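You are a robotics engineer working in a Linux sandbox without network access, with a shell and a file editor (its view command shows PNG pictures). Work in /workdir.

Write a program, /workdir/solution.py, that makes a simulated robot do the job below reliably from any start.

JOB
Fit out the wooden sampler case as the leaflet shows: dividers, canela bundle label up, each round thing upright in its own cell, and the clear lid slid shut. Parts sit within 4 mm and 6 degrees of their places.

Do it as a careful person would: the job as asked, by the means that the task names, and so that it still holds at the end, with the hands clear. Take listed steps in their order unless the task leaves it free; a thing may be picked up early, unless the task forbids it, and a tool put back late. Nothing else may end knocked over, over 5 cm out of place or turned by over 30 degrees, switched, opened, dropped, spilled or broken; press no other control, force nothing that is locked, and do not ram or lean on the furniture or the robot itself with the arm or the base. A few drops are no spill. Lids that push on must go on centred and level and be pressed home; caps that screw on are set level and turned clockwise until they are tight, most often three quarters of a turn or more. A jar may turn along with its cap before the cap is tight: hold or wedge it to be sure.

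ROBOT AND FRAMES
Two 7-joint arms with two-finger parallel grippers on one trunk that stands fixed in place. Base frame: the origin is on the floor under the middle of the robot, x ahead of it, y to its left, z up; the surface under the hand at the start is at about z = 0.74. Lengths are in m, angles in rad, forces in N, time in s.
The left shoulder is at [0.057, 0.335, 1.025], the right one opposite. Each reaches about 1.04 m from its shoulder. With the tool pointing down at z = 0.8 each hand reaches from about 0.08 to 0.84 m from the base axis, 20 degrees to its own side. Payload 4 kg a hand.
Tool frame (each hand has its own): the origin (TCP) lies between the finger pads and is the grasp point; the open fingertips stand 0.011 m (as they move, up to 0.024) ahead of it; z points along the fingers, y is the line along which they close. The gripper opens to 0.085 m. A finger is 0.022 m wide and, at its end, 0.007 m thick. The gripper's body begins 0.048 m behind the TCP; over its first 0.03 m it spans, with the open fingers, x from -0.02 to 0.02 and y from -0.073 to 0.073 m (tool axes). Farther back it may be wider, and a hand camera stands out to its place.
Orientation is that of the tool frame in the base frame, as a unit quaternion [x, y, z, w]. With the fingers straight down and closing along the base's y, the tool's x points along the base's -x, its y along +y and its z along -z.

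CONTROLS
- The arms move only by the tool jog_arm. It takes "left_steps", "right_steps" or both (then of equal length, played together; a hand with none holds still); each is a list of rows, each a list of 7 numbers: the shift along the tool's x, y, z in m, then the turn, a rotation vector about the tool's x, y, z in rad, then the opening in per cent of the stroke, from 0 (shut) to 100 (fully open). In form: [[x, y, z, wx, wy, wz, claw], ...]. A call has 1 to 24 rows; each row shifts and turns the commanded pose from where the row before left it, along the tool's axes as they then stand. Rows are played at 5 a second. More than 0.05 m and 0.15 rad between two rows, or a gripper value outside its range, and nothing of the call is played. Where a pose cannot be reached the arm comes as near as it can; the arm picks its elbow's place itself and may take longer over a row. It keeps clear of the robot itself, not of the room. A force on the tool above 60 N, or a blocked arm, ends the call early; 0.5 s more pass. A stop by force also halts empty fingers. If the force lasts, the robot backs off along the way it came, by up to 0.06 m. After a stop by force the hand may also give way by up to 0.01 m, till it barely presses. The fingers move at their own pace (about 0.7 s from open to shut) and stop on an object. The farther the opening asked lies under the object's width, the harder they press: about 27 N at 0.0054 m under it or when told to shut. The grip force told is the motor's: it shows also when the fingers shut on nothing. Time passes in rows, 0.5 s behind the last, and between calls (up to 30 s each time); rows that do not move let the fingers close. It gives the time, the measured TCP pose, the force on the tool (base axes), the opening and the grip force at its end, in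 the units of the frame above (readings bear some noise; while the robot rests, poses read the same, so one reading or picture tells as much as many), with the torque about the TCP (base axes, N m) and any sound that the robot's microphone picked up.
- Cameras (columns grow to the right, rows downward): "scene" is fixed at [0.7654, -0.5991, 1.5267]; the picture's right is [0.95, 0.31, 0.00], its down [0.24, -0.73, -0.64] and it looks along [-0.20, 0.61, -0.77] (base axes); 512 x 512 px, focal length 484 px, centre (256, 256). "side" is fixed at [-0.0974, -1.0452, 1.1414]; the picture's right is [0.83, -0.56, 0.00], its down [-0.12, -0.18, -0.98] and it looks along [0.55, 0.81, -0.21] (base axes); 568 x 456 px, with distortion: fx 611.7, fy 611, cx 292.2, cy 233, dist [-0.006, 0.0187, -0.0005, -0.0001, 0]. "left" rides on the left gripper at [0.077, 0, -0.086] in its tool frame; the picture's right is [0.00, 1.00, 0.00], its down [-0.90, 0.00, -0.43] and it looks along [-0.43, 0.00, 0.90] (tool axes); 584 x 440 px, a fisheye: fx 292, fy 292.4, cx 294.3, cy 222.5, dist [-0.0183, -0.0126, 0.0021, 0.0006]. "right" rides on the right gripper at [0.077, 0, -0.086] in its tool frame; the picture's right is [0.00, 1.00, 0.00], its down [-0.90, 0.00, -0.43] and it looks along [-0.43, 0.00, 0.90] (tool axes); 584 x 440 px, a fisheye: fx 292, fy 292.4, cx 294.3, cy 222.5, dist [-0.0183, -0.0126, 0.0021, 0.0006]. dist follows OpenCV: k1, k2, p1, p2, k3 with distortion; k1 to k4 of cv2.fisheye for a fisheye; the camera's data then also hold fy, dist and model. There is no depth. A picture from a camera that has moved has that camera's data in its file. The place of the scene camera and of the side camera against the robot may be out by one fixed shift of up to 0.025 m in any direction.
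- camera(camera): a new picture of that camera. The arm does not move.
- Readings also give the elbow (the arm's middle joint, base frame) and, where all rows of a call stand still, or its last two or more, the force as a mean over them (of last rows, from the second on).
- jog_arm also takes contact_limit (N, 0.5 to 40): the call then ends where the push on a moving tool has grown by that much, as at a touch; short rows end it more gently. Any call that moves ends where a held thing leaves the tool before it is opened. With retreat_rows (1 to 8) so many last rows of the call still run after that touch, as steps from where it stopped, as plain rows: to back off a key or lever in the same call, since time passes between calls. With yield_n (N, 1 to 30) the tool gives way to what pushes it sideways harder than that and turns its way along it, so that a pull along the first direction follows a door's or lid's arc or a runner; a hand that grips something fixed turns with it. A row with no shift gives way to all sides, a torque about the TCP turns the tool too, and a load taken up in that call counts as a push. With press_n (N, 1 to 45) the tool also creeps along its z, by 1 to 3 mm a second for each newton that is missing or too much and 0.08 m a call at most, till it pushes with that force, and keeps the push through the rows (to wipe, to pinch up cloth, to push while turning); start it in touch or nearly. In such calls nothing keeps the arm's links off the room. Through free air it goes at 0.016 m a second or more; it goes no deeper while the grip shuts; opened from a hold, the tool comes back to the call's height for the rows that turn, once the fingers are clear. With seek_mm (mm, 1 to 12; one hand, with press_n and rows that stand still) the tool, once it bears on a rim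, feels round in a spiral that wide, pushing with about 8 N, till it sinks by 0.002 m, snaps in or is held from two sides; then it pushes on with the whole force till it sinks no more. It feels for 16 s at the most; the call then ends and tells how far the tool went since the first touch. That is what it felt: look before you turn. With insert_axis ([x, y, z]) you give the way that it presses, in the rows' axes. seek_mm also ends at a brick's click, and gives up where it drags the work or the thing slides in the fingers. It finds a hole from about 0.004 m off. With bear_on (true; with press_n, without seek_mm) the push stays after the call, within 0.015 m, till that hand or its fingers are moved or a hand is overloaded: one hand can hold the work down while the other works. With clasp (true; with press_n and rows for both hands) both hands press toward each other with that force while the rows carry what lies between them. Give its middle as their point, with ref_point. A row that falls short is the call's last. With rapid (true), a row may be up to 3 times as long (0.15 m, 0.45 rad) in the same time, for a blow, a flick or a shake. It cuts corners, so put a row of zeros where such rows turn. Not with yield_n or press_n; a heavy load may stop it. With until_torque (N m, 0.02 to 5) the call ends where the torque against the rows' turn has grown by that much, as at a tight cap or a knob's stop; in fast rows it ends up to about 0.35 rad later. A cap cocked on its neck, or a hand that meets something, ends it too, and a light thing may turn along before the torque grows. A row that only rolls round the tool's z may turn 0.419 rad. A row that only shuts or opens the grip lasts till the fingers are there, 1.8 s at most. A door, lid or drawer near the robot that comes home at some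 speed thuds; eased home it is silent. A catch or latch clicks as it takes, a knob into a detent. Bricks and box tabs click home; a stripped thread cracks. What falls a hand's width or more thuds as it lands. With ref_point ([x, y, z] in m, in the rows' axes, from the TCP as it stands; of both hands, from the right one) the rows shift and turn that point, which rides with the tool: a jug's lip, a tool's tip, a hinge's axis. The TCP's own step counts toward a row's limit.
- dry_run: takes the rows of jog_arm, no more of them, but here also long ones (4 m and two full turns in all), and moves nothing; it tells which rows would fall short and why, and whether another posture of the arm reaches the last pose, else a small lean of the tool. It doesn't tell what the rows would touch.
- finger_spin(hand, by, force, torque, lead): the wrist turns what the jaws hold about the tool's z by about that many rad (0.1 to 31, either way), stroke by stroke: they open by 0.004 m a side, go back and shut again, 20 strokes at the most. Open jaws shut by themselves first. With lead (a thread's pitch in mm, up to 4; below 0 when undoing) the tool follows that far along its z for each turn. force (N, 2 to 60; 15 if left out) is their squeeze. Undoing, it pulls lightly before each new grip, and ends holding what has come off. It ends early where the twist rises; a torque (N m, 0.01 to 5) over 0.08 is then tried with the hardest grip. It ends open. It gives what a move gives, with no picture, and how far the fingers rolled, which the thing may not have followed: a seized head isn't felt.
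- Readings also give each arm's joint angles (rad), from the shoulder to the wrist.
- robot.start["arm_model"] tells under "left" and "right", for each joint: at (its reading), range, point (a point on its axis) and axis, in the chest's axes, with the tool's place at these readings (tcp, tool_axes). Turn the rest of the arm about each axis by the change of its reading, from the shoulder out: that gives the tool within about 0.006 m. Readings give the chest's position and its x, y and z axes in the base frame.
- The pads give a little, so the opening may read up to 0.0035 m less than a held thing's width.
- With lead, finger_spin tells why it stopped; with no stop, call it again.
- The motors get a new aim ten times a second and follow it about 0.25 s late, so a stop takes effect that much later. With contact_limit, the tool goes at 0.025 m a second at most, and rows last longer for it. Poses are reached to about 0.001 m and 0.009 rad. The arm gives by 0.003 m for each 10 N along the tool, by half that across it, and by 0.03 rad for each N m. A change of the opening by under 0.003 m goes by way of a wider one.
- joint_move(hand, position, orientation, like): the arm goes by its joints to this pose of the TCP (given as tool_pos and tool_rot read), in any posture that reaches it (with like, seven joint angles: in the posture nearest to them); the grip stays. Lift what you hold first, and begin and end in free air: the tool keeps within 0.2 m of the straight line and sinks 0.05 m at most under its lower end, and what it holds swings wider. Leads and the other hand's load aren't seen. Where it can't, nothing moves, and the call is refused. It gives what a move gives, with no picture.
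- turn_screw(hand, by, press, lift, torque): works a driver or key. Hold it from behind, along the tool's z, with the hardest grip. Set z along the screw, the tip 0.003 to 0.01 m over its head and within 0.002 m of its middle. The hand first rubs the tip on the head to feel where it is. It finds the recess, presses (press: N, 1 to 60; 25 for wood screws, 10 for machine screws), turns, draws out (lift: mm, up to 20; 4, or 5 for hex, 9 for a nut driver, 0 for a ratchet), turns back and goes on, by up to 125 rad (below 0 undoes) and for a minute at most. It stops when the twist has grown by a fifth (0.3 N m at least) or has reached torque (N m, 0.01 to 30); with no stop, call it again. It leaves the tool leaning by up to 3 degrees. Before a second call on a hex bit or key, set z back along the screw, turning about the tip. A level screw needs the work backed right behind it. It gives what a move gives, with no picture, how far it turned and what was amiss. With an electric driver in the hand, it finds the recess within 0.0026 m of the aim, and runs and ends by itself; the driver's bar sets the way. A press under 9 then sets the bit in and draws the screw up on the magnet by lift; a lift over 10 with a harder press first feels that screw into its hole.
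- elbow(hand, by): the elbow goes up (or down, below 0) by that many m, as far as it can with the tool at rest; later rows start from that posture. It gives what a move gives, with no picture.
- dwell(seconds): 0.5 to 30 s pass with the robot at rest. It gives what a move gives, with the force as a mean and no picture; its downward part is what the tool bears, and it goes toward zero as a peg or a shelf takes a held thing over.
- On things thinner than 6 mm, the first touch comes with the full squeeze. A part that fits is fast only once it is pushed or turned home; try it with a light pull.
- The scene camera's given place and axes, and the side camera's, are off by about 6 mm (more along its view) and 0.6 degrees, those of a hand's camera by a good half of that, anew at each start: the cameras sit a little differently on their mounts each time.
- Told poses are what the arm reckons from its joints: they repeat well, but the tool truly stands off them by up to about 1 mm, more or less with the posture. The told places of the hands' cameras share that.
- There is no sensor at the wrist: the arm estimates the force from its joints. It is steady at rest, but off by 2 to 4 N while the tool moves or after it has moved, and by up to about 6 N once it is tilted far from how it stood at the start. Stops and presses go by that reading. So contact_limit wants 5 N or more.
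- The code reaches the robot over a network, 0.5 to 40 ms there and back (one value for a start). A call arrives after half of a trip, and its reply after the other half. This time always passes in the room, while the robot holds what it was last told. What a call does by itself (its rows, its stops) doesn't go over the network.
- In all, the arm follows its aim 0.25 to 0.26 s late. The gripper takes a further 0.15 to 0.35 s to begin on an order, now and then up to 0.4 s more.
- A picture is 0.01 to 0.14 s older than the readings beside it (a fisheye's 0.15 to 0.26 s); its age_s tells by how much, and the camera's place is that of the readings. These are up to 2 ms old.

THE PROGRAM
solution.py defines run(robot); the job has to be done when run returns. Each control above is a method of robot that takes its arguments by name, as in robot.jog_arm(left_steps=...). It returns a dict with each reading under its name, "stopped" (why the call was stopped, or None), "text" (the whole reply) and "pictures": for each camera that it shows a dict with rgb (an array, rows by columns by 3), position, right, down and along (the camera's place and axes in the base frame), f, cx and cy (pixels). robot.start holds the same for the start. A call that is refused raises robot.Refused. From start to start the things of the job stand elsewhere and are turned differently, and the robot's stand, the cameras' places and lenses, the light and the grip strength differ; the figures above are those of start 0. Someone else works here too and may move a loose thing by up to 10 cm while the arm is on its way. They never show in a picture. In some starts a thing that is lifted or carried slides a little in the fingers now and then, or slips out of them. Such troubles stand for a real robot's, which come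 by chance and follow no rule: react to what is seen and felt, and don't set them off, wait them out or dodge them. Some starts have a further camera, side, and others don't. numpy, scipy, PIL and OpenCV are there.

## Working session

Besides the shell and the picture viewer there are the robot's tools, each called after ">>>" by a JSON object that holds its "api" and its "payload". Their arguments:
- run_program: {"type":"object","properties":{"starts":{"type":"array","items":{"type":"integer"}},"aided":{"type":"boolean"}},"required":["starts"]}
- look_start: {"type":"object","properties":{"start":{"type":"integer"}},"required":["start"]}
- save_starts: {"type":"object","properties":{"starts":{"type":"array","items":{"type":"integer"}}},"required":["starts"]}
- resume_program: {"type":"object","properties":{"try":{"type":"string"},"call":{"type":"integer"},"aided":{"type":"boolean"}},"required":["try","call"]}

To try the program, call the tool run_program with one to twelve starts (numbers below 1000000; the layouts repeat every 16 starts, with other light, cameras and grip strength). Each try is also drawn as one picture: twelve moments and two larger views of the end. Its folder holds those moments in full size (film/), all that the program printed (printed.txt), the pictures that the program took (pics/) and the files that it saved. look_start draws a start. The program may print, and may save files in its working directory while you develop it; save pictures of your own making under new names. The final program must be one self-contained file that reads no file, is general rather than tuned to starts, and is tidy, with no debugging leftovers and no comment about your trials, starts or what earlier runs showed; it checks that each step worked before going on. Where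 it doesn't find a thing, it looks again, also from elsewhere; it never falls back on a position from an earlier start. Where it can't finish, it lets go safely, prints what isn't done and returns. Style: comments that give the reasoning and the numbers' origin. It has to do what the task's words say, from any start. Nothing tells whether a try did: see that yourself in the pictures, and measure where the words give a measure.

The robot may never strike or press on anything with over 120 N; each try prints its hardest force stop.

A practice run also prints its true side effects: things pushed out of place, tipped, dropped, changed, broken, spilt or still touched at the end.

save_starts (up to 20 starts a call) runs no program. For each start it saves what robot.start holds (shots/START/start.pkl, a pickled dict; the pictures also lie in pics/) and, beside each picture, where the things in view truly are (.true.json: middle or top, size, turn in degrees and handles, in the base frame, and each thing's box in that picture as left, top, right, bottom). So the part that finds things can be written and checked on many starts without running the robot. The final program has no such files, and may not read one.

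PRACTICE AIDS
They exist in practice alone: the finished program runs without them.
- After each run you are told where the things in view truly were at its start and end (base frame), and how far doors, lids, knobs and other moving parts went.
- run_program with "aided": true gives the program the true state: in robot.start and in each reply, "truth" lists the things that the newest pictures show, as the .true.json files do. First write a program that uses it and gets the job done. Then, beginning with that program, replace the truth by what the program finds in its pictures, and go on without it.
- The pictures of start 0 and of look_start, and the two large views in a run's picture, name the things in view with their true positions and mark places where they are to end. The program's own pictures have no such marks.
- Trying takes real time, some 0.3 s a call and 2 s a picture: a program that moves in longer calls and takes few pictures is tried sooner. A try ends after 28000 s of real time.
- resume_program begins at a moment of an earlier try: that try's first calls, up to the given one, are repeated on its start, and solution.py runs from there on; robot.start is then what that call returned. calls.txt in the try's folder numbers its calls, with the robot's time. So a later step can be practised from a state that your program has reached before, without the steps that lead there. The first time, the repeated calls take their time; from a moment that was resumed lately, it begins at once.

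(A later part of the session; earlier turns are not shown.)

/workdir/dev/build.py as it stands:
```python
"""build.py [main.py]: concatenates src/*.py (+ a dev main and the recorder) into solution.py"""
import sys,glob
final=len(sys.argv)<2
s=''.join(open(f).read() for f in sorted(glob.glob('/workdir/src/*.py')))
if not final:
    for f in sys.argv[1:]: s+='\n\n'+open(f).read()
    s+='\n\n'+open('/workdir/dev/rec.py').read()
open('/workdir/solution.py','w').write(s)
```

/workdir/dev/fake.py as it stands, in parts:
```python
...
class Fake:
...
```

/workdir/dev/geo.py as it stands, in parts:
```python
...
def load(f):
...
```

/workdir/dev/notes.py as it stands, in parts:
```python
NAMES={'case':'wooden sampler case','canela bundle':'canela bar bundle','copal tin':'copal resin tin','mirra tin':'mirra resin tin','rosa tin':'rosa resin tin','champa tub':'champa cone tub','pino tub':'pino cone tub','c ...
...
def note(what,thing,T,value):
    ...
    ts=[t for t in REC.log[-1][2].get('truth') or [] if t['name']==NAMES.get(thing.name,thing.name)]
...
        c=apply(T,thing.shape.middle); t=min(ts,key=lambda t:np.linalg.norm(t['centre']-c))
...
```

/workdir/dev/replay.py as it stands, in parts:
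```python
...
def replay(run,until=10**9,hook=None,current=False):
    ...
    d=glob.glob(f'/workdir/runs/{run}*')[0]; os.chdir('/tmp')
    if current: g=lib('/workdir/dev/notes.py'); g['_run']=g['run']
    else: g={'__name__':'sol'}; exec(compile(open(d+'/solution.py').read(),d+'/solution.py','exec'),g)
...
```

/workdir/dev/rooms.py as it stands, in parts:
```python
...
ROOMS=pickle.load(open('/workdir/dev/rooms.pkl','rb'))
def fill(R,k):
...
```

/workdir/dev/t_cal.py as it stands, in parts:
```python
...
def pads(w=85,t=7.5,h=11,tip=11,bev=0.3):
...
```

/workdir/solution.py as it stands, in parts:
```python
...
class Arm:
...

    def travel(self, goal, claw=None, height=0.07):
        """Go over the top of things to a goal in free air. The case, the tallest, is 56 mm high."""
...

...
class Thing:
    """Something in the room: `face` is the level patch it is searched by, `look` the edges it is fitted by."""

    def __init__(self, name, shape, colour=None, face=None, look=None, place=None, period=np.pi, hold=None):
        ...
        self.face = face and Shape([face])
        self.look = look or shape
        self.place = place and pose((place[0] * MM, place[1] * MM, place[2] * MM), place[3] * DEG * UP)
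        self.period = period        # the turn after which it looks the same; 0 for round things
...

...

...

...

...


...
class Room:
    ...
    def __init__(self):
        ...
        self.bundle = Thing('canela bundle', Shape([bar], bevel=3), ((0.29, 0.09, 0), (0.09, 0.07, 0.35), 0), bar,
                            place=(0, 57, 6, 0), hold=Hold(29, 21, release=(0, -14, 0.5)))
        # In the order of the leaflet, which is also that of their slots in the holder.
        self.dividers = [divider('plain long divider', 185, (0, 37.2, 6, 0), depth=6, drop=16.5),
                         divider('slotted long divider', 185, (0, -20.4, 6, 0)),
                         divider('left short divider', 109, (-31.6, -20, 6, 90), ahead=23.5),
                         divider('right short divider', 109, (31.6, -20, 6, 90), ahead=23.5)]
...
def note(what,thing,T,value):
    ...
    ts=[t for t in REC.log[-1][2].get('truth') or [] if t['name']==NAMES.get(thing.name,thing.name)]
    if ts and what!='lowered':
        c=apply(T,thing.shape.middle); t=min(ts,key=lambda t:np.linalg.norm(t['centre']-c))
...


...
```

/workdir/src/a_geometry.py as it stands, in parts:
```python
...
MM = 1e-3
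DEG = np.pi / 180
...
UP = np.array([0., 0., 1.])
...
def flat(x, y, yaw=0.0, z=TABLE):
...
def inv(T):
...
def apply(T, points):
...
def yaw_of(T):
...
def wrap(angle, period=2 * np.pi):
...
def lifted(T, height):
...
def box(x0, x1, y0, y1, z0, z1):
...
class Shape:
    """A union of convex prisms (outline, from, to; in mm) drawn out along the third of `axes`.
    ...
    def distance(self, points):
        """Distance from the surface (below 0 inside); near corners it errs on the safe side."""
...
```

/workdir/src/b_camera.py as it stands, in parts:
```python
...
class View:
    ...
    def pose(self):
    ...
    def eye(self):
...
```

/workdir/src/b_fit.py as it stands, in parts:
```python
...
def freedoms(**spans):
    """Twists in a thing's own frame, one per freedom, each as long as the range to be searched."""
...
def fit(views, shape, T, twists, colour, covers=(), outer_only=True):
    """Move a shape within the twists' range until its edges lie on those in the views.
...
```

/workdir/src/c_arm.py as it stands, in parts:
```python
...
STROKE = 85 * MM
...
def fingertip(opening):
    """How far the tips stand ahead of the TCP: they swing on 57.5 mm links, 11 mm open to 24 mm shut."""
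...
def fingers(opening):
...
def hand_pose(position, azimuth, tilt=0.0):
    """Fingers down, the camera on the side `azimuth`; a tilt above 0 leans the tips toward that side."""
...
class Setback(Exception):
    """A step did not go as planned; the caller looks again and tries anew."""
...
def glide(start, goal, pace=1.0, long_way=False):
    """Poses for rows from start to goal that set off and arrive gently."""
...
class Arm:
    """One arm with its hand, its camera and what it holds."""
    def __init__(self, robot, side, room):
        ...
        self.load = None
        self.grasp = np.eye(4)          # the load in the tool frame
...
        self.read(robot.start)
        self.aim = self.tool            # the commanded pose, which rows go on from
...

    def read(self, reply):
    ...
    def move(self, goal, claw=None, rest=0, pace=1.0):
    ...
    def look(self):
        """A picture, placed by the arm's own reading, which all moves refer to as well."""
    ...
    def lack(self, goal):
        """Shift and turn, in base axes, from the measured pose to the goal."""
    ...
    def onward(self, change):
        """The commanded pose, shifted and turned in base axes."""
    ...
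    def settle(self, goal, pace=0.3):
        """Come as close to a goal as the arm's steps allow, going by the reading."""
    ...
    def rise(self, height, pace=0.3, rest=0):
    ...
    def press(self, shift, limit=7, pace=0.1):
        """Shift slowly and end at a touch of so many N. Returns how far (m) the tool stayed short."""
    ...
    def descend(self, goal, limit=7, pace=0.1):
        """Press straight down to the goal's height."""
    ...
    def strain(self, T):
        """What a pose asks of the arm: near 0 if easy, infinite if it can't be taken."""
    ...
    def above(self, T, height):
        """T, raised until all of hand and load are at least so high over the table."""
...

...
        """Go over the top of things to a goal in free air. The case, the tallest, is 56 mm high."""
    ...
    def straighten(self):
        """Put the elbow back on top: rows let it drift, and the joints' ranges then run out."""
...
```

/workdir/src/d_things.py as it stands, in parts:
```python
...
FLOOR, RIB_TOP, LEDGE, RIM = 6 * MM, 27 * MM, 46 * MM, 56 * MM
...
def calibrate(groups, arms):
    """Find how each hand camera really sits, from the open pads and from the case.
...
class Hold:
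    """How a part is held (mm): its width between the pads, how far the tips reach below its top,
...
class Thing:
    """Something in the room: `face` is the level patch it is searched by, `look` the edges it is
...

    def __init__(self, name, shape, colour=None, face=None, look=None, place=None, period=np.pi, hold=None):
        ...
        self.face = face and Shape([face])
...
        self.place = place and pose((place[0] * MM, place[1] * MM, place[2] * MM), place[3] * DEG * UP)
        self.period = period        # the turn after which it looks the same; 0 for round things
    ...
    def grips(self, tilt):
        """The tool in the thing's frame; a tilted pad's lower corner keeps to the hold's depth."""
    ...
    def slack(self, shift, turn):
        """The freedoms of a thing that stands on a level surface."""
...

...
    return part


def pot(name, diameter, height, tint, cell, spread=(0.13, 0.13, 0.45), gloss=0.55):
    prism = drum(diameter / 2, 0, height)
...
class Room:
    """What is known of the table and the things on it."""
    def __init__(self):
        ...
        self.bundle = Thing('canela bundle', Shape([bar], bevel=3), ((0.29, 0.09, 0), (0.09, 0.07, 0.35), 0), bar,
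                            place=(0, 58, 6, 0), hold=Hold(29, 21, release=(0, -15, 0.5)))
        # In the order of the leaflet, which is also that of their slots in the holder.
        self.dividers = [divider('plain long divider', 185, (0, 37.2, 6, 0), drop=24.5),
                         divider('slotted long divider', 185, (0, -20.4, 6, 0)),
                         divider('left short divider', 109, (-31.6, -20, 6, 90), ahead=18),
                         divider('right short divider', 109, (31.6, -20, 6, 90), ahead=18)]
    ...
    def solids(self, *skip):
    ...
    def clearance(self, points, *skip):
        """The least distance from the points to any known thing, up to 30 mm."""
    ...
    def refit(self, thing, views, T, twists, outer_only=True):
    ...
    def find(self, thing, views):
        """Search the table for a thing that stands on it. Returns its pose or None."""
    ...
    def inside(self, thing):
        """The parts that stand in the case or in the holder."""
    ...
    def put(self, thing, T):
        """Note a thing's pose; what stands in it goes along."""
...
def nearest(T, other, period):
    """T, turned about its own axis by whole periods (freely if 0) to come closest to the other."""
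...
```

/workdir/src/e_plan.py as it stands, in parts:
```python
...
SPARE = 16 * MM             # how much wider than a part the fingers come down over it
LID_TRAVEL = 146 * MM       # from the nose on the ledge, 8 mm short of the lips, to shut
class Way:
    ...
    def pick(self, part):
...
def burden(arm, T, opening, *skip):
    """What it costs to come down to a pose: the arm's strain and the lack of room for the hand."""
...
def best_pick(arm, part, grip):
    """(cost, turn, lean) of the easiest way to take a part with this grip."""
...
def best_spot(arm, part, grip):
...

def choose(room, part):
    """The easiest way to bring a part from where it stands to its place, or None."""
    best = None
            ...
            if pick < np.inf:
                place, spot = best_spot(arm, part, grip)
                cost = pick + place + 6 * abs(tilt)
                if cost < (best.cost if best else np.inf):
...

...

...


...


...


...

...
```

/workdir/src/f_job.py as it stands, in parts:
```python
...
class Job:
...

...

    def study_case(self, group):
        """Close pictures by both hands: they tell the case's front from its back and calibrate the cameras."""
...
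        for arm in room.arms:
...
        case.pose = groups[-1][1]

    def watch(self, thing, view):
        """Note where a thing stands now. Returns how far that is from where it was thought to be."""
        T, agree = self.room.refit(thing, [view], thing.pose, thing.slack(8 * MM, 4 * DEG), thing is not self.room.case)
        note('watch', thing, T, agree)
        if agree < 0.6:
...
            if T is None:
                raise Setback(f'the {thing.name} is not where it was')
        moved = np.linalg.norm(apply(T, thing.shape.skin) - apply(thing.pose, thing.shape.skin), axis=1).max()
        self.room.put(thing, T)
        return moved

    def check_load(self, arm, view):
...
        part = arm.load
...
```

```bash
cd /workdir && python3 - <<'E'
s=open('src/d_things.py').read()
old=s[s.index("def divider("):s.index("def pot(")]
new='''def divider(name, length, place, ahead=0, drop=0):
    board = box(-length / 2, length / 2, -2, 2, 0, 24)
    # The holder leaves the top 15 mm free for the fingers.
    part = Thing(name, Shape([board], bevel=0.3, step=3, least=6), ((0.42, -0.16, -0.3), (0.1, 0.12, 0.5), 0.3),
                 place=place, hold=Hold(4, 13.5, ahead, (0, 0, drop)))
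    # Between the pads it is seen edge on, and only its two ends tell how it hangs.
    part.marks = Shape([board], bevel=0.3, step=3, least=12,
                       trusted=lambda p: (np.abs(p[:, 0]) > length / 2 - 0.1) & (np.abs(p[:, 1]) < 1.3) & (p[:, 2] > 23))
    return part


'''
s=s.replace(old,new)
s=s.replace("        self.look = look or shape\n","        self.look = self.marks = look or shape\n")
s=s.replace('''    """Something in the room: `face` is the level patch it is searched by, `look` the edges it is fitted by."""
''','''    """Something in the room: `face` is the level patch it is searched by, `look` the edges it is
    fitted by while it stands, `marks` those while it is held."""
''')
s=s.replace("(0, 37.2, 6, 0), depth=6, drop=16.5)","(0, 37.2, 6, 0), drop=24.5)")
s=s.replace("ahead=23.5)","ahead=18)")
s=s.replace("place=(0, 57, 6, 0), hold=Hold(29, 21, release=(0, -14, 0.5))","place=(0, 58, 6, 0), hold=Hold(29, 21, release=(0, -15, 0.5))")
open('src/d_things.py','w').write(s)

s=open('src/c_arm.py').read()
s=s.replace('''        self.grasp = np.eye(4)          # the load in the tool frame
''','''        self.grasp = np.eye(4)          # the load in the tool frame
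        self.bias = np.eye(4)           # how far off its true pose the load appears to the camera
''')
s=s.replace("def travel(self, goal, claw=None, height=0.07):","def travel(self, goal, claw=None, height=0.075):")
open('src/c_arm.py','w').write(s)

s=open('src/e_plan.py').read()
s+='''

# ---------------------------------------------------------------- moving the case

COMFORT = 5.0               # a way that costs more than this is worth moving the case for
FOOTPRINT = Shape([box(-102, 102, -84, 84, 0, 56)], step=12)


def case_fits(room, T, margin):
    """Whether the case at T stands on the mat and keeps a margin from all that is not in it."""
    points = apply(T, FOOTPRINT.skin)
    on_mat = np.all(points[:, :2] > room.area[[0, 2]] + 5 * MM) and np.all(points[:, :2] < room.area[[1, 3]])
    contents = room.inside(room.case)
    others = [apply(inv(T) @ P, shape.skin) for shape, P in room.solids(room.case, room.walls, *contents)]
    return (on_mat and room.clearance(points, room.case, *contents) > margin
            and FOOTPRINT.distance(np.concatenate(others)).min() > margin)


def between(start, end, count):
    """Poses of the case on the way from start to end: first it is shifted, then turned on the spot."""
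    turn = wrap(yaw_of(end) - yaw_of(start))
    shifted = [flat(*(start[:2, 3] + u * (end - start)[:2, 3]), yaw_of(start)) for u in np.linspace(0, 1, count)[1:]]
    return shifted + [flat(*end[:2, 3], yaw_of(start) + u * turn) for u in np.linspace(0, 1, 2 * count)[1:]]


def better_site(room, part, cost):
    """A pose to which the case can be dragged and where the part goes in with more ease, or None."""
    case, start = room.case, room.case.pose
    # Both arms work best about 0.53 m ahead, between the shoulders.
    def effort(T):
        return (np.linalg.norm(T[:2, 3] - start[:2, 3]) + 1.5 * np.linalg.norm(T[:2, 3] - (0.53, 0.02))
                + 0.12 * abs(yaw_of(inv(start) @ T)))

    sites = [flat(start[0, 3] + x, start[1, 3] + y, yaw_of(start) + yaw * DEG) for x in np.arange(-8, 5) * 0.025
             for y in np.arange(-4, 5) * 0.035 for yaw in np.arange(-150, 181, 30)]
    # Where the case already stands close to something, it need only not come closer.
    margin = next((m for m in (12 * MM, 6 * MM, 2 * MM) if case_fits(room, start, m)), -3 * MM)
    picks = [(arm, grip, 6 * abs(tilt) + best_pick(arm, part, grip)[0])
             for tilt in TILTS for arm in room.arms for grip in part.grips(tilt)]
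    picks = sorted((p for p in picks if p[2] < np.inf), key=lambda p: p[2])
    best, limit = None, cost - 1.5
    for site in sorted(sites, key=effort) if picks else ():
        if not case_fits(room, site, 12 * MM):
            continue
        room.put(case, site)
        cost = min([pick + best_spot(arm, part, grip)[0] for arm, grip, pick in picks[:4] if pick < limit] + [np.inf])
        room.put(case, start)
        if cost < limit and all(case_fits(room, T, margin) for T in between(start, site, 8)):
            best, limit = site, cost - 1.5
            if cost < picks[0][2] + 2.5:
                break
    return best


def best_drag(room, end):
    """(arm, tool in the case's frame) for dragging the case to a pose by its rim, or None."""
    case, options = room.case, []
    # Midway along a side wall or the back wall; 12 mm down, the tips stay above all that is inside.
    holds = [(97.5, 0, 90), (97.5, 0, -90), (-97.5, 0, 90), (-97.5, 0, -90), (0, 79.5, 0), (0, 79.5, 180)]
    for arm, (x, y, azimuth), tilt in itertools.product(room.arms, holds, TILTS[:3]):
        grip = hand_pose((x * MM, y * MM, 44 * MM + 11 * MM * abs(np.sin(tilt))), azimuth * DEG, tilt)
        grip = grip @ pose((0, 0, -fingertip(9 * MM)))
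        cost = max(burden(arm, T @ grip, 9 * MM + SPARE, case, *room.inside(case))
                   for T in [case.pose, *between(case.pose, end, 4)])
        options.append((cost + 6 * abs(tilt), arm, grip))
    cost, arm, grip = min(options, key=lambda option: option[0])
    return (arm, grip) if cost < np.inf else None
'''
open('src/e_plan.py','w').write(s)

s=open('src/f_job.py').read()
head=s[:s.index("    def vantage(self")]
body='''    def vantage(self, thing, height, offsets, arms=None):
        """Bring a camera over one of the offsets (m, in the thing's frame) and take a picture."""
        options = [(arm, thing.pose @ hand_pose((*offset, height), azimuth) @ pose((-0.04, 0, 0)))
                   for arm in arms or self.room.arms for offset in offsets for azimuth in np.arange(12) * 30 * DEG]
        arm, T = min(options, key=lambda option: burden(*option, STROKE) + 0.5 * np.linalg.norm(option[0].lack(option[1])[:3]))
        self.engage(arm).travel(T, claw=STROKE)
        return arm.look()

    def study_case(self, group):
        """Close pictures by both hands: they tell the case's front from its back and calibrate the cameras."""
        room, case, ways = self.room, self.room.case, []
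        for arm in room.arms:
            views = [self.vantage(case, 0.13, [(0, -0.06), (0, 0.06)], [arm])]
            self.watch(case, views[0])
            ways.append([(views, *room.refit(case, views, case.pose @ pose(turn=a * UP), case.slack(8 * MM, 3 * DEG), False))
                         for a in (0, np.pi)])
        print('case', np.round([[f[2] for f in w] for w in ways], 2).tolist())
        groups = [[views, T] for views, T, _ in max(zip(*ways), key=lambda fits: sum(f[2] for f in fits))]
        group[1] = nearest(group[1], groups[0][1], np.pi)
        print('misfit', calibrate([group, *groups], room.arms))
        case.pose = groups[-1][1]

    def watch(self, thing, view):
        """Note where a thing stands now. Returns how far that is from where it was thought to be."""
        T, agree = self.room.refit(thing, [view], thing.pose, thing.slack(8 * MM, 4 * DEG), thing is not self.room.case)
        note('watch', thing, T, agree)
        if agree < 0.6:
            T = self.room.find(thing, [view]) if thing.face else None
            if T is None:
                raise Setback(f'the {thing.name} is not where it was')
        moved = np.linalg.norm(apply(T, thing.shape.skin) - apply(thing.pose, thing.shape.skin), axis=1).max()
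        self.room.put(thing, T)
        return moved

    def check_load(self, arm, view):
        """Measure whether the load has slid along the pads. Returns how far."""
        part = arm.load
        if arm.opening < part.hold.width - 3.5 * MM:
            raise Setback(f'the {part.name} has slipped out')
        seen = part.pose @ arm.bias
        same, still = fit([view], part.marks, seen, freedoms(x=0.3 * MM, z=0.3 * MM), part.colour)
        T, agree = fit([view], part.marks, seen, freedoms(x=4 * MM, z=11 * MM), part.colour)
        T = T @ inv(arm.bias)
        note('load%.2f' % still, part, T, agree)
        slid = np.linalg.norm(T[:3, 3] - part.pose[:3, 3])
        if slid < 2.5 * MM or agree < still + 0.1:
            return 0.0
        part.pose, arm.grasp = T, inv(arm.tool) @ T
        return slid

    # ------------------------------------------------------------ taking and setting down

    def fetch(self, part):
        hold = part.hold
        for _ in range(4):
            way = choose(self.room, part)
            if way is None:
                raise Setback(f'no hand can reach the {part.name}')
            arm = self.engage(way.arm)
            arm.travel(lifted(way.pick(part), hold.depth + 25 * MM), claw=hold.width + SPARE)
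            if self.watch(part, arm.look()) < 10 * MM:
                break
        goal = way.pick(part)
        arm.settle(lifted(goal, hold.depth + 4 * MM))
        if arm.descend(goal) > 2 * MM:
            raise Setback(f'the fingers met something above the {part.name}')
        arm.grip(0)
        if not hold.width - 3.5 * MM < arm.opening < hold.width + 2 * MM:
            raise Setback(f'the {part.name} is not in the fingers')
        # The pads centre the part and square it; along them it stays where it stood.
        arm.load, arm.grasp = part, inv(way.grip)
        arm.grasp[[0, 2], 3] = (inv(arm.tool) @ part.pose)[[0, 2], 3]
        arm.rise(3 * MM, rest=2)
        seen, agree = fit([arm.look()], part.marks, part.pose, freedoms(x=2 * MM, z=2 * MM), part.colour)
        note('bias', part, seen, agree)
        arm.bias = inv(part.pose) @ seen
        arm.rise(17 * MM)
        return way

    def over(self, arm, spot, foot):
        """The tool pose that holds the load over a spot in the case's frame, its foot so high over the table."""
        return lifted(self.room.case.pose @ spot, foot - spot[2, 3]) @ inv(arm.grasp)

    def hover(self, arm, spot, foot):
        """Hold the load over a spot, until a picture finds the case and the load where they were."""
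        for _ in range(4):
            arm.settle(self.over(arm, spot, foot))
            view = arm.look()
            if self.watch(self.room.case, view) + self.check_load(arm, view) < 3 * MM:
                return arm.settle(self.over(arm, spot, foot))
        raise Setback(f'the case or the {arm.load.name} does not hold still')

    def carry(self, arm, spot):
        arm.travel(self.over(arm, spot, 75 * MM))
        self.hover(arm, spot, 75 * MM)

    def sink(self, arm, spot, foot):
        if arm.descend(self.over(arm, spot, foot)) > 2 * MM:
            raise Setback(f'the {arm.load.name} met something on its way into the case')

    def let_go(self, arm, T):
        part = arm.load
        arm.grip(part.hold.width + 2.5 * MM)
        arm.load, part.pose = None, T

    def withdraw(self, arm):
        arm.move(arm.above(arm.aim, 0.065), rest=2, pace=0.3)

    def rub(self, arm, down, radius):
        """Circle the hand, pressed down by so much, so that what it bears on finds its notch."""
        base = arm.aim
        ring = [pose((r * np.cos(a), r * np.sin(a), -down)) @ base
                for a, r in zip(np.arange(20) * np.pi / 4, np.minimum(np.linspace(0.5, 1.5, 20), 1) * radius)]
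        arm.run([*ring, lifted(base, -down), base])

    def bed(self, arm, goal):
        """Press down to the goal, rubbing where it sticks. Returns how far above it the tool stays."""
        for radius in (1.5 * MM, 2.5 * MM, None):
            # The arm gives 0.3 mm a newton, so 3 mm beyond the goal make a firm touch.
            arm.descend(lifted(goal, -3 * MM), limit=8, pace=0.07)
            high = -arm.lack(goal)[2]
            note('bed', self.room.case, self.room.case.pose, high / MM)
            if high < 2.5 * MM or not radius:
                return high
            self.rub(arm, 2 * MM, radius)

    # ------------------------------------------------------------ the steps of the leaflet

    def set_bundle(self, way):
        """The fingers need room behind the bundle, so it is set down short and pushed to the back."""
        arm, spot, case, bundle = way.arm, way.spot, self.room.case, self.room.bundle
        self.carry(arm, spot)
        self.sink(arm, spot, 33 * MM)
        self.hover(arm, spot, 33 * MM)
        arm.descend(self.over(arm, spot, spot[2, 3]))
        self.let_go(arm, lifted(case.pose @ spot, FLOOR - spot[2, 3]))
        self.withdraw(arm)

        def tool(y):
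            # The open fingers' edges, 11 mm from the TCP, bear on its face, 14.5 mm from its middle.
            return case.pose @ hand_pose((0, y - 25.5 * MM, 12 * MM + fingertip(STROKE)), azimuth)

        costs = []
        for azimuth in (np.pi / 2, -np.pi / 2):
            costs.append((burden(arm, tool(bundle.place[1, 3]), STROKE, bundle), azimuth))
        azimuth = min(costs)[1]
        arm.travel(lifted(tool(spot[1, 3] - 7 * MM), 0.055), claw=STROKE)
        self.watch(case, arm.look())
        arm.settle(lifted(tool(spot[1, 3] - 7 * MM), 0.055))
        arm.descend(tool(spot[1, 3] - 7 * MM))
        arm.move(arm.onward(arm.lack(tool(bundle.place[1, 3]))), pace=0.05, rest=1)
        arm.move(tool(bundle.place[1, 3] - 5 * MM))
        bundle.pose = case.pose @ nearest(bundle.place, spot, np.pi)
        self.withdraw(arm)

    def set_long(self, way):
        """It is only 1 mm shorter than the case is wide, so it goes in askew and centres itself as it is squared."""
        arm, spot, case, part = way.arm, way.spot, self.room.case, way.arm.load
        askew = min((spot @ pose(turn=a * DEG * UP) for a in (15, -15)),
                    key=lambda T: burden(arm, self.over(arm, T, 43 * MM), part.hold.width, part))
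        self.carry(arm, askew)
        self.sink(arm, askew, 43 * MM)        # 3 mm above the bundle, 3 mm below the groove
        arm.move(arm.onward(arm.lack(self.over(arm, spot, 43 * MM)) * (0, 0, 0, 0, 0, 1)), pace=0.25)
        self.sink(arm, spot, 31 * MM)
        self.hover(arm, spot, 31 * MM)
        place = case.pose @ nearest(part.place, spot, np.pi)
        if spot[2, 3] < RIB_TOP:
            self.bed(arm, self.over(arm, spot, FLOOR))
            self.let_go(arm, place)
        else:
            # There is no room for a finger between it and the bundle: it slides down between the pads.
            self.let_go(arm, place)
            self.rub(arm, 0, 2.5 * MM)
            self.tamp(arm, part)
        self.withdraw(arm)

    def tamp(self, arm, part):
        """Press a divider home with the shut fingertips, which also tells how high it stands."""
        arm.rise(20 * MM)
        # 3.5 mm to the front, so the rear finger clears the bundle.
        top = pose((0, -3.5 * MM, 0)) @ part.place @ pose((0, 0, part.height + fingertip(0)))
        goal = self.room.case.pose @ nearest(top, inv(self.room.case.pose) @ arm.aim @ hand_pose((0, 0, 0), 0), np.pi) @ hand_pose((0, 0, 0), 0)
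        arm.move(lifted(goal, 30 * MM), claw=0, rest=2)
        arm.settle(lifted(goal, 30 * MM))
        return self.bed(arm, goal)

    def set_short(self, way):
        """It has 1 mm of play between the front wall and the plain divider, so it goes down along the wall."""
        arm, spot, case, part = way.arm, way.spot, self.room.case, way.arm.load
        clear = pose((0, 4 * MM, 0)) @ spot
        self.carry(arm, clear)
        self.sink(arm, clear, 34 * MM)
        self.hover(arm, clear, 34 * MM)
        arm.settle(self.over(arm, pose((0, -1 * MM, 0)) @ spot, 34 * MM), pace=0.05)
        self.bed(arm, self.over(arm, spot, FLOOR))
        self.let_go(arm, case.pose @ spot)
        self.withdraw(arm)

    def set_pot(self, way):
        arm, spot = way.arm, way.spot
        self.carry(arm, spot)
        self.sink(arm, spot, 33 * MM)
        self.hover(arm, spot, 33 * MM)
        arm.descend(self.over(arm, spot, spot[2, 3]))
        self.let_go(arm, lifted(self.room.case.pose @ spot, FLOOR - spot[2, 3]))
        self.withdraw(arm)

    def set_lid(self, way):
        arm, spot, case, lid = way.arm, way.spot, self.room.case, self.room.lid
        # Over its shut place the camera has the whole case in view.
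        self.carry(arm, pose((0, 0.8 * LID_TRAVEL, 0)) @ spot)
        arm.move(self.over(arm, spot, 62 * MM), rest=2, pace=0.5)
        self.check_load(arm, arm.look())
        arm.settle(self.over(arm, spot, 62 * MM))
        arm.descend(self.over(arm, spot, LEDGE + 0.3 * MM))
        self.check_load(arm, arm.look())
        arm.settle(self.over(arm, spot, LEDGE + 0.3 * MM))
        for stretch in (25 * MM, 50 * MM, 60 * MM, 14 * MM, 4 * MM):
            short = arm.press(case.pose[:3, 1] * stretch)
            view = arm.look()
            note('pushed', lid, lid.pose, short / MM)
            self.watch(case, view)
            self.check_load(arm, view)
        self.let_go(arm, case.pose @ lid.place)
        self.withdraw(arm)

    def drag_case(self, end):
        """One pull by the rim; the case stays on the table, so nothing in it can fall."""
        room, case = self.room, self.room.case
        plan = best_drag(room, end)
        if plan is None:
            raise Setback('no hand can move the case')
        arm, grip = plan
        self.engage(arm).travel(lifted(case.pose @ grip, 45 * MM), claw=9 * MM + SPARE)
        arm.straighten()
        arm.run([], rest=2)
        if self.watch(case, arm.look()) > 15 * MM:
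            return
        arm.settle(lifted(case.pose @ grip, 16 * MM))
        if arm.descend(case.pose @ grip) > 2 * MM:
            raise Setback('the fingers met something above the rim of the case')
        arm.grip(0)
        held = inv(case.pose) @ arm.aim
        arm.run([T @ held for T in glide(case.pose @ hand_pose((0, 0, 0), 0), end @ hand_pose((0, 0, 0), 0), 0.2) @ inv(hand_pose((0, 0, 0), 0))], rest=1)
        note('dragged', case, end, arm.opening / MM)
        room.put(case, end)
        arm.grip(9 * MM + SPARE)
        arm.rise(45 * MM, rest=2)
        self.watch(case, arm.look())

    def move_case(self, site):
        """Shift the case to the site, then turn it there, a quarter turn at most for each grip."""
        case = self.room.case
        for _ in range(8):
            turn = wrap(yaw_of(site) - yaw_of(case.pose))
            if np.linalg.norm(site[:2, 3] - case.pose[:2, 3]) > 12 * MM:
                self.drag_case(flat(*site[:2, 3], yaw_of(case.pose)))
            elif abs(turn) > 6 * DEG:
                self.drag_case(flat(*site[:2, 3], yaw_of(case.pose) + turn / np.ceil(abs(turn) / (95 * DEG))))
            else:
                return

    def install(self, part):
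        room = self.room
        way = choose(room, part)
        if way is None or way.cost > COMFORT:
            site = better_site(room, part, way.cost if way else np.inf)
            print(part.name, way and round(way.cost, 1), 'site', site is not None and np.round([*site[:2, 3], yaw_of(site) / DEG], 2))
            if site is not None:
                self.move_case(site)
        step = (self.set_bundle if part is room.bundle else self.set_lid if part is room.lid else
                self.set_pot if part in room.pots else self.set_long if part in room.dividers[:2] else self.set_short)
        way = self.fetch(part)
        step(way)
        view = way.arm.look()
        self.watch(room.case, view)
        self.watch(part, view)


def note(what, thing, T, value):
    pass


def run(robot):
    job = Job(robot)
    job.take_stock()
    for part in job.room.parts:
        job.install(part)
    for arm in job.room.arms:
        job.park(arm)
'''
open('src/f_job.py','w').write(head+body)
s=open('dev/notes.py').read()
s=s.replace("if ts and what!='lowered':","if ts and what not in('bed','pushed'):").replace("%-7s","%-8s")
open('dev/notes.py','w').write(s)
E
cd dev; cat > a.py <<'E'
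from rooms import *
from fake import Fake
import time
for k in range(16):
    R=fill(Room(),k); f=Fake(ROOMS[k]['start'],G); R.arms=[Arm(f,s,R) for s in('right','left')]
    out=[]; t0=time.time()
    for p in R.parts:
        w=choose(R,p)
        if w is None or w.cost>COMFORT:
            t=time.time(); site=better_site(R,p,w.cost if w else np.inf)
            out.append('[%s %.1f -> %s %.0fs]'%(p.name[:5],w.cost if w else np.inf,None if site is None else np.round([*(site[:2,3]-R.case.pose[:2,3])*100,wrap(yaw_of(site)-yaw_of(R.case.pose))/DEG]).astype(int),time.time()-t))
            if site is not None:
                mid=flat(*site[:2,3],yaw_of(R.case.pose)); turn=wrap(yaw_of(site)-yaw_of(mid)); n=int(np.ceil(abs(turn)/(95*DEG)))
                for T in [mid]+[mid@pose(turn=turn*(i+1)/n*UP) for i in range(n)]:
                    d=best_drag(R,T); out.append('D'+(d[0].side[0] if d else 'XXX')); R.put(R.case,T)
            w=choose(R,p)
        out.append('%s%.1f'%(w.arm.side[0],w.cost) if w else 'XXX')
        p.pose=R.case.pose@p.place
    print(k,' '.join(out),'%.0fs'%(time.time()-t0),flush=True)
E
timeout 570 python3 a.py
```

```text
0 r4.1 [plain 5.9 -> None 2s] l5.9 l3.4 l3.2 l3.7 l2.4 l2.1 l3.2 [champ 5.6 -> None 159s] l5.6 l3.3 [pino  5.6 -> None 360s] l5.6 r1.7 530s
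```

```bash
cd /workdir/dev; cat > a.py <<'E'
from rooms import *
from fake import Fake
import time
for k in range(16):
    R=fill(Room(),k); f=Fake(ROOMS[k]['start'],G); R.arms=[Arm(f,s,R) for s in('right','left')]
    out=[]; t0=time.time()
    for p in R.parts:
        w=choose(R,p)
        out.append('%s%4.1f/%.1f/%.1f/%3d'%(w.arm.side[0],w.cost,w.arm.strain(lifted(w.pick(p),.06)),w.arm.strain(lifted(R.case.pose@w.spot@w.grip,.06)),round(np.arcsin(w.grip[:2,2]@w.grip[:2,0]/np.linalg.norm(w.grip[:2,0]))/DEG)) if w else 'XXX              ')
        p.pose=R.case.pose@p.place
    print('%2d'%k,' '.join(out[i] for i in (0,1,2,3,4,5,7,8,10,11)),flush=True)
E
timeout 570 python3 a.py
```

```text
 0 r 4.1/1.6/0.6/  0 l 5.9/0.5/0.4/  0 l 3.4/0.4/0.8/  0 l 3.2/0.4/0.3/  0 l 3.7/0.4/0.8/  0 l 2.4/0.2/0.3/  0 l 3.2/0.2/1.1/  0 l 5.6/0.2/0.4/ 20 l 5.6/0.3/0.3/ 20 r 1.7/0.5/0.8/  0
 1 r 3.2/0.3/1.0/  0 l 5.8/0.4/0.3/  0 l 2.9/0.4/0.3/  0 l 3.2/0.4/0.3/  0 l 3.3/0.4/0.3/  0 l 2.4/0.3/0.2/  0 l 2.4/0.3/0.3/  0 l 5.7/0.5/0.3/-20 l 5.5/0.2/0.4/ 20 l 1.4/0.3/0.2/  0
 2 r 9.9/0.3/1.4/ 20 l 8.1/0.4/1.6/ 10 l 3.4/0.3/0.9/  0 l 3.2/0.3/0.3/  0 l 3.7/0.3/0.8/  0 l 3.0/0.3/0.9/  0 r 3.3/0.3/1.2/  0 l 6.3/0.3/1.0/-10 r 6.7/0.3/0.3/  0 r 1.6/0.3/0.3/  0
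 3 r 2.8/0.4/0.4/  0 l 5.8/0.4/0.4/  0 l 2.9/0.3/0.3/  0 l 3.2/0.3/0.3/  0 l 3.2/0.3/0.3/  0 l 2.3/0.2/0.3/  0 l 3.6/0.3/0.4/-10 l 5.6/0.3/0.3/-20 r 5.5/0.3/0.3/-20 r 1.4/0.3/0.3/  0
 4 r 2.5/0.4/0.3/  0 l 5.8/0.4/0.3/  0 l 2.8/0.4/0.3/  0 l 3.2/0.4/0.3/  0 l 3.2/0.3/0.3/  0 l 2.3/0.2/0.3/  0 l 2.4/0.3/0.2/  0 r 5.5/0.3/0.3/ 20 l 5.4/0.2/0.3/-20 l 2.3/1.3/0.2/  0
 5 r 2.6/0.3/0.4/  0 l 5.9/0.4/0.5/  0 l 2.9/0.4/0.4/  0 l 3.2/0.3/0.3/  0 l 3.2/0.3/0.3/  0 l 2.3/0.2/0.3/  0 r 2.4/0.3/0.3/  0 r 5.6/0.2/0.5/ 20 l 5.6/0.3/0.4/-20 r 1.5/0.2/0.5/  0
 6 XXX               XXX               l 5.3/0.4/1.6/ 10 l 4.4/0.4/0.3/ 10 l 4.9/0.4/0.9/ 10 l 4.4/0.3/1.2/ 10 l 5.0/0.2/0.9/ 20 l10.9/1.2/0.4/ 20 r 7.0/0.3/0.7/  0 r 1.9/0.3/0.3/  0
 7 r 3.5/0.3/0.4/  0 l 5.8/0.4/0.4/  0 l 2.9/0.3/0.3/  0 l 3.2/0.3/0.3/  0 l 3.2/0.3/0.3/  0 r 2.3/0.2/0.3/  0 l 2.4/0.2/0.3/  0 l 5.6/0.4/0.3/-20 l 5.5/0.2/0.4/-20 r 1.3/0.2/0.3/  0
 8 r12.8/1.5/1.0/ 20 l 6.8/1.0/0.7/  0 l 3.4/0.4/0.8/  0 l 3.3/0.4/0.4/  0 l 4.3/0.4/1.4/  0 l 2.4/0.3/0.3/  0 l 4.6/0.4/1.3/-10 l 5.8/0.3/0.4/-10 l 5.8/0.3/0.5/ 20 r 2.1/0.5/0.3/  0
 9 r 3.3/0.3/1.1/  0 l 6.0/0.4/0.5/  0 l 3.0/0.4/0.4/  0 l 3.2/0.4/0.3/  0 l 3.2/0.4/0.3/  0 l 2.4/0.3/0.3/  0 l 2.4/0.2/0.3/  0 l 5.6/0.2/0.3/-10 l 5.6/0.3/0.4/-20 r 1.3/0.2/0.3/  0
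10 r 3.3/0.5/1.0/  0 l 6.4/0.9/0.4/  0 l 3.0/0.4/0.3/  0 l 3.4/0.4/0.4/  0 l 3.3/0.4/0.4/  0 l 3.3/0.2/1.2/  0 l 2.3/0.2/0.3/  0 l 5.7/0.3/0.4/ 20 l 5.7/0.3/0.3/-10 l 1.7/0.6/0.3/  0
11 r 3.4/0.4/1.1/  0 l 7.2/0.8/1.3/  0 l 3.3/0.4/0.6/  0 l 4.1/0.4/1.1/  0 l 3.3/0.4/0.4/  0 l 4.0/0.2/0.9/ 10 l 4.9/0.4/0.6/-20 r 6.2/0.2/1.0/ 20 l 5.7/0.3/0.4/-10 l 4.1/1.0/0.3/ 20
12 r 2.6/0.4/0.4/  0 l 5.9/0.4/0.4/  0 l 3.4/0.4/0.8/  0 l 3.7/0.4/0.8/  0 l 3.2/0.4/0.3/  0 l 3.1/0.2/1.1/  0 l 2.4/0.3/0.3/  0 l 5.5/0.3/0.3/ 20 r 5.5/0.2/0.3/ 20 XXX              
13 r 9.9/0.4/1.2/ 20 l12.2/1.6/0.8/ 10 l 4.2/1.6/0.4/  0 l 3.7/0.8/0.3/  0 l 3.3/0.4/0.3/  0 l 2.4/0.2/0.3/  0 r 3.1/0.3/1.1/  0 l 5.7/0.3/0.3/-10 l 6.1/0.3/0.8/-10 r 1.6/0.2/0.6/  0
14 r 2.6/0.4/0.3/  0 l 5.8/0.4/0.3/  0 l 2.9/0.4/0.3/  0 l 3.3/0.3/0.4/  0 l 3.2/0.3/0.3/  0 l 2.4/0.2/0.3/  0 l 2.3/0.2/0.3/  0 l 5.6/0.2/0.4/-20 r 5.6/0.2/0.5/ 20 l 1.4/0.4/0.3/  0
15 r 4.1/0.8/1.4/  0 l 6.0/0.5/0.4/  0 l 3.5/0.4/0.9/  0 l 3.3/0.4/0.5/  0 l 3.2/0.4/0.3/  0 l 2.6/0.3/0.5/  0 l 2.4/0.2/0.4/  0 l 5.4/0.2/0.3/ 20 l 5.5/0.2/0.3/ 20 XXX              
```

```bash
cd /workdir && python3 - <<'E'
s=open('src/e_plan.py').read()
old=s[s.index("def better_site("):s.index("def best_drag(")]
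new='''def better_site(room, part, cost):
    """A pose to which the case can be dragged and where the part goes in with more ease, or None."""
    case, start = room.case, room.case.pose
    picks = [(6 * abs(tilt) + best_pick(arm, part, grip)[0], arm, grip)
             for tilt in TILTS for arm in room.arms for grip in part.grips(tilt)]
    picks = [p for p in sorted(picks, key=lambda p: p[0])[:5] if p[0] < cost]
    # Where the case already stands close to something, it need only not come closer.
    margin = next((m for m in (12 * MM, 6 * MM, 2 * MM) if case_fits(room, start, m)), -3 * MM)
    # Both arms work best about 0.53 m ahead, between the shoulders.
    spots = [start[:2, 3] + (x, y) for x in np.arange(-10, 6) * 0.02 for y in np.arange(-5, 6) * 0.025]
    spots.sort(key=lambda p: 0.6 * np.linalg.norm(p - start[:2, 3]) + np.linalg.norm(p - (0.53, 0.02)))
    best, limit = None, cost - 1
    for turn in sorted(np.arange(-150, 181, 30) * DEG, key=abs):
        sites = (flat(*spot, yaw_of(start) + turn) for spot in spots)
        sites = (site for site in sites if case_fits(room, site, 12 * MM)
                 and all(case_fits(room, T, margin) for T in between(start, site, 8)))
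        for site in itertools.islice(sites, 3) if picks else ():
            room.put(case, site)
            cost = min(pick + best_spot(arm, part, grip)[0] for pick, arm, grip in picks)
            room.put(case, start)
            if cost < limit:
                best, limit = site, cost - 0.5
        if best is not None and limit < max(picks[0][0] + 4, 0):
            break
    return best


'''
s=s.replace(old,new).replace("max(picks[0][0] + 4, 0)","picks[0][0] + (1 if part is room.lid else 5)").replace("COMFORT = 5.0 ","COMFORT = 7.5 ")
open('src/e_plan.py','w').write(s)
E
cd dev; cat > plan.py <<'E'
from rooms import *
from fake import Fake
import time
for k in map(int,sys.argv[1:]):
    R=fill(Room(),k); f=Fake(ROOMS[k]['start'],G); R.arms=[Arm(f,s,R) for s in('right','left')]
    out=[]; t0=time.time()
    for p in R.parts:
        w=choose(R,p)
        if w is None or w.cost>COMFORT:
            t=time.time(); site=better_site(R,p,w.cost if w else np.inf)
            out.append('[%s %.1f -> %s %.0fs]'%(p.name[:5],w.cost if w else np.inf,None if site is None else np.round([*(site[:2,3]-R.case.pose[:2,3])*100,wrap(yaw_of(site)-yaw_of(R.case.pose))/DEG]).astype(int),time.time()-t))
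            if site is not None:
                mid=flat(*site[:2,3],yaw_of(R.case.pose)); turn=wrap(yaw_of(site)-yaw_of(mid)); n=int(np.ceil(abs(turn)/(95*DEG)))
                for T in [mid]+[mid@pose(turn=turn*(i+1)/n*UP) for i in range(n)]:
                    d=best_drag(R,T); out.append('D'+(d[0].side[0] if d else 'XXX')); R.put(R.case,T)
            w=choose(R,p)
        out.append('%s%.1f'%(w.arm.side[0],w.cost) if w else 'XXX')
        p.pose=R.case.pose@p.place
    print(k,' '.join(out),'%.0fs'%(time.time()-t0),flush=True)
E
timeout 570 python3 plan.py 2 6 8 12 13 15
```

```text
2 [canel 9.9 -> [-2 -2  0] 2s] Dl r8.9 [plain 7.9 -> None 2s] l7.9 l3.3 l3.2 l3.6 l2.8 l3.0 r2.8 l6.2 l2.3 r6.5 r1.4 14s
6 [canel inf -> [ -4  -2 -30] 0s] Dr Dr r4.8 [plain inf -> None 2s] XXX l4.2 l4.2 l4.1 r4.4 l3.8 l4.5 [champ 10.8 -> None 4s] l10.8 l3.1 r6.1 r1.5 15s
8 [canel 12.8 -> [-6 -2  0] 0s] Dr r6.7 l6.4 l3.0 l3.3 l3.5 l2.4 l2.2 l3.9 l5.7 l2.4 l5.6 r1.6 11s
12 r2.6 l5.9 l3.4 l3.7 l3.2 l3.1 l2.1 l2.4 l5.5 l3.3 r5.5 [lid inf -> [ -8   2 -60] 0s] Dr Dr r1.3 12s
13 [canel 9.9 -> [-6 -2  0] 0s] Dl r3.3 [plain 11.8 -> None 2s] l11.8 l4.2 l3.7 l3.3 l2.4 l2.1 r2.4 l5.7 l2.4 l5.7 r1.5 16s
15 r4.1 l6.0 l3.5 l3.3 l3.2 l2.6 l2.1 l2.4 l5.4 l3.4 l5.5 [lid inf -> [-12  -5 -30] 0s] Dl Dr r1.3 10s
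```

```bash
cd /workdir && python3 - <<'E'
s=open('src/e_plan.py').read()
old=s[s.index("def case_fits("):s.index("def best_drag(")]
new='''def between(start, end, count=8):
    """Poses of the case on the way from start to end: first it is shifted, then turned on the spot."""
    turn = wrap(yaw_of(end) - yaw_of(start))
    shifted = [flat(*(start[:2, 3] + u * (end - start)[:2, 3]), yaw_of(start)) for u in np.linspace(0, 1, count)[1:]]
    return shifted + [flat(*end[:2, 3], yaw_of(start) + u * turn) for u in np.linspace(0, 1, 2 * count)[1:]]


def swept(path, points):
    """The least distance between the points and the case as it goes along a path."""
    return FOOTPRINT.distance(np.concatenate([apply(inv(T), points) for T in path])).min()


def in_the_way(room, path):
    """The things that the case would come closer to than 12 mm, unless they are that close already."""
    things = [t for t in room.things if t.pose is not None and t not in (room.case, room.walls, *room.inside(room.case))]
    skins = [apply(t.pose, t.shape.skin[t.shape.skin[:, 2] < RIM]) for t in things]
    return [t for t, skin in zip(things, skins)
            if swept(path, skin) < min(12 * MM, swept([room.case.pose], skin) - 3 * MM) or swept(path[-1:], skin) < 8 * MM]


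def on_mat(room, points, margin):
    return np.all(points[:, :2] > room.area[[0, 2]] + margin) and np.all(points[:, :2] < room.area[[1, 3]] - margin)


def better_site(room, part, cost):
    """A pose to which the case can be dragged and where the part goes in with more ease, or None."""
    start, poses = room.case.pose, [t.pose for t in room.things]
    picks = [(6 * abs(tilt) + best_pick(arm, part, grip)[0], arm, grip)
             for tilt in TILTS for arm in room.arms for grip in part.grips(tilt)]
    picks = [pick for pick in sorted(picks, key=lambda pick: pick[0])[:5] if pick[0] < cost]
    # Both arms work best about 0.55 m ahead, between the shoulders.
    spots = [start[:2, 3] + (x, y) for x in np.arange(-10, 6) * 0.02 for y in np.arange(-5, 6) * 0.025]
    spots.sort(key=lambda p: 0.4 * np.linalg.norm(p - start[:2, 3]) + max(0.05, np.linalg.norm(p - (0.55, 0.02))))
    best, limit = None, cost - 1.5
    for turn in sorted(np.arange(-150, 181, 30) * DEG, key=abs) if picks else ():
        # Round things in the way can be set aside; try the best site for each number of them.
        sites = {}
        for site in (flat(*spot, yaw_of(start) + turn) for spot in spots):
            if on_mat(room, apply(site, FOOTPRINT.skin), 5 * MM):
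                blocking = in_the_way(room, between(start, site))
                if set(blocking) <= set(room.pots):
                    sites.setdefault(len(blocking), (site, blocking))
                    if not blocking:
                        break
        for site, blocking in sites.values():
            for pot in blocking:
                pot.pose = None
            room.put(room.case, site)
            cost = min(pick + best_spot(arm, part, grip)[0] for pick, arm, grip in picks) + len(blocking) + abs(turn)
            for thing, T in zip(room.things, poses):
                thing.pose = T
            if cost < limit:
                best, limit = site, cost
        if best is not None and limit < picks[0][0] + 6:
            break
    return best


def free_spot(arm, path=()):
    """The nearest pose on the mat for what the arm holds, clear of all else and of the case's path."""
    room, part = arm.room, arm.load
    spots = [flat(x, y, yaw_of(part.pose) + turn) for x in np.arange(*room.area[:2], 0.025)
             for y in np.arange(*room.area[2:], 0.025) for turn in (0, -np.pi / 2, np.pi / 2)]
    for spot in sorted(spots, key=lambda T: np.linalg.norm(T[:2, 3] - part.pose[:2, 3]) + 0.1 * abs(yaw_of(inv(T) @ part.pose))):
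        skin, tool = apply(spot, part.shape.skin), spot @ inv(arm.grasp)
        if (on_mat(room, skin, 20 * MM) and arm.strain(lifted(tool, 0.06)) < 1 and swept([room.case.pose, *path], skin) > 40 * MM
                and room.clearance(skin, part) > 28 * MM and burden(arm, tool, part.hold.width + SPARE, part) < 1.5):
            return spot
    raise Setback(f'no free place for the {part.name}')


'''
s=s.replace(old,new)
s=s.replace('''def choose(room, part):
    """The easiest way to bring a part from where it stands to its place, or None."""''','''def choose(room, part, placing=True):
    """The easiest way to take a part and, if `placing`, to bring it to its place; or None."""''')
s=s.replace("place, spot = best_spot(arm, part, grip)\n                cost = pick","place, spot = best_spot(arm, part, grip) if placing else (0, None)\n                cost = pick")
open('src/e_plan.py','w').write(s)

s=open('src/f_job.py').read()
s=s.replace("def fetch(self, part):","def fetch(self, part, placing=True):").replace("            way = choose(self.room, part)\n            if way is None:","            way = choose(self.room, part, placing)\n            if way is None:")
s=s.replace('''    def rub(self''','''    def put_down(self, arm, path=()):
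        """Stand the load on a free place of the mat."""
        spot = free_spot(arm, path)
        arm.travel(lifted(spot, 40 * MM) @ inv(arm.grasp))
        arm.descend(spot @ inv(arm.grasp))
        self.let_go(arm, spot)
        self.withdraw(arm)

    def rub(self''')
s=s.replace('''        case = self.room.case
        for _ in range(8):
            turn''','''        case = self.room.case
        path = between(case.pose, site)
        for pot in in_the_way(self.room, path):
            self.put_down(self.fetch(pot, placing=False).arm, path)
        for _ in range(8):
            turn''')
open('src/f_job.py','w').write(s)
s=open('dev/plan.py').read()
s=s.replace("            if site is not None:\n","""            if site is not None:
                path=between(R.case.pose,site)
                for q in in_the_way(R,path):
                    w=choose(R,q,False); a=w.arm; a.load=q; a.grasp=inv(w.grip); q.pose=q.pose@w.turn; old=q.pose; q.pose=free_spot(a,path); a.load=None; out.append('aside %s %.2f'%(q.name[:4],np.linalg.norm((old-q.pose)[:2,3])))
""")
open('dev/plan.py','w').write(s)
E
cd dev; timeout 570 python3 plan.py 2 6 8 12 13 15
```

```text
2 [canel 9.9 -> [-8  0  0] 0s] aside pino 0.12 Dl r4.4 l6.0 l2.9 l3.2 l3.2 l2.4 l2.1 r2.5 l5.7 l2.3 r5.7 r1.6 13s
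6 [canel inf -> [-12   2   0] 1s] aside copa 0.21 aside pino 0.28 Dr r4.1 l6.7 l3.0 l3.3 l3.3 r3.5 l2.2 l2.9 [champ 7.6 -> None 11s] l7.6 l2.5 l5.8 r1.4 23s
8 [canel 12.8 -> [-6 -2  0] 0s] Dr r6.7 l6.4 l3.0 l3.3 l3.5 l2.4 l2.2 l3.9 l5.7 l2.4 l5.6 r1.6 10s
12 r2.6 l5.9 l3.4 l3.7 l3.2 l3.1 l2.1 l2.4 l5.5 l3.3 r5.5 [lid inf -> [ -4   0 -90] 0s] Dr Dr r1.3 11s
13 [canel 9.9 -> [-6 -2  0] 0s] Dl r3.3 [plain 11.8 -> None 13s] l11.8 l4.2 l3.7 l3.3 l2.4 l2.1 r2.4 l5.7 l2.4 l5.7 r1.5 27s
15 r4.1 l6.0 l3.5 l3.3 l3.2 l2.6 l2.1 l2.4 l5.4 l3.4 l5.5 [lid inf -> [ -6  -5 -60] 0s] Dl Dl r1.3 10s
```

```bash
cd /workdir && python3 - <<'E'
s=open('src/f_job.py').read()
s=s.replace("arm.run([T @ held for T in glide(case.pose @ hand_pose((0, 0, 0), 0), end @ hand_pose((0, 0, 0), 0), 0.2) @ inv(hand_pose((0, 0, 0), 0))], rest=1)","arm.run([T @ held for T in glide(case.pose, end, pace=0.2)], rest=1)")
old=s[s.index("    def tamp("):s.index("    def set_short(")]
new='''    def tamp(self, arm, part, grip):
        """Press a divider home with the shut fingertips, which also tells how high it stands."""
        # 3.5 mm to the front, so that the rear finger clears the bundle.
        place = self.room.case.pose @ pose((0, -3.5 * MM, 0)) @ inv(self.room.case.pose) @ part.pose
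        goal = lifted(place @ grip, part.hold.depth)
        arm.rise(arm.lack(goal)[2] + 28 * MM)
        arm.move(lifted(goal, 28 * MM), claw=0, rest=2)
        arm.settle(lifted(goal, 28 * MM))
        return self.bed(arm, goal)

'''
s=s.replace(old,new).replace("self.tamp(arm, part)","self.tamp(arm, part, way.grip)")
s=s.replace('''        view = way.arm.look()
        self.watch(room.case, view)
        self.watch(part, view)
''','''        view = way.arm.look()
        self.watch(room.case, view)
        try:
            self.watch(part, view)
        except Setback as e:
            print(e)
''')
open('src/f_job.py','w').write(s)
s=open('dev/notes.py').read()
s+='''
_install=Job.install
def install(s,part):
    _install(s,part)
    tr=[x for x in REC.log if x[2].get('truth')][-1][2]['truth']
    cs=[t for t in tr if t['name']==NAMES['case']]; ts=[t for t in tr if t['name']==NAMES.get(part.name,part.name)]
    if cs and ts:
        C=s.room.case.pose.copy(); C[:2,3]=cs[0]['centre'][:2]; want=apply(part.place,part.shape.middle)
        e,t=min(((apply(inv(C),t['centre'])-want,t) for t in ts),key=lambda x:np.linalg.norm(x[0]))
        line='    == %-12s off %s tilt %s t %.0f'%(part.name[:12],np.round(e*1e3,1),t['tilt'],REC.t)
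        open('notes.txt','a').write(line+'\\n')
        if np.abs(e).max()>.003 or t['tilt']>3: print(line)
Job.install=install
'''
open('dev/notes.py','w').write(s)
E
python3 dev/build.py dev/notes.py
```

```text
(no output)
```

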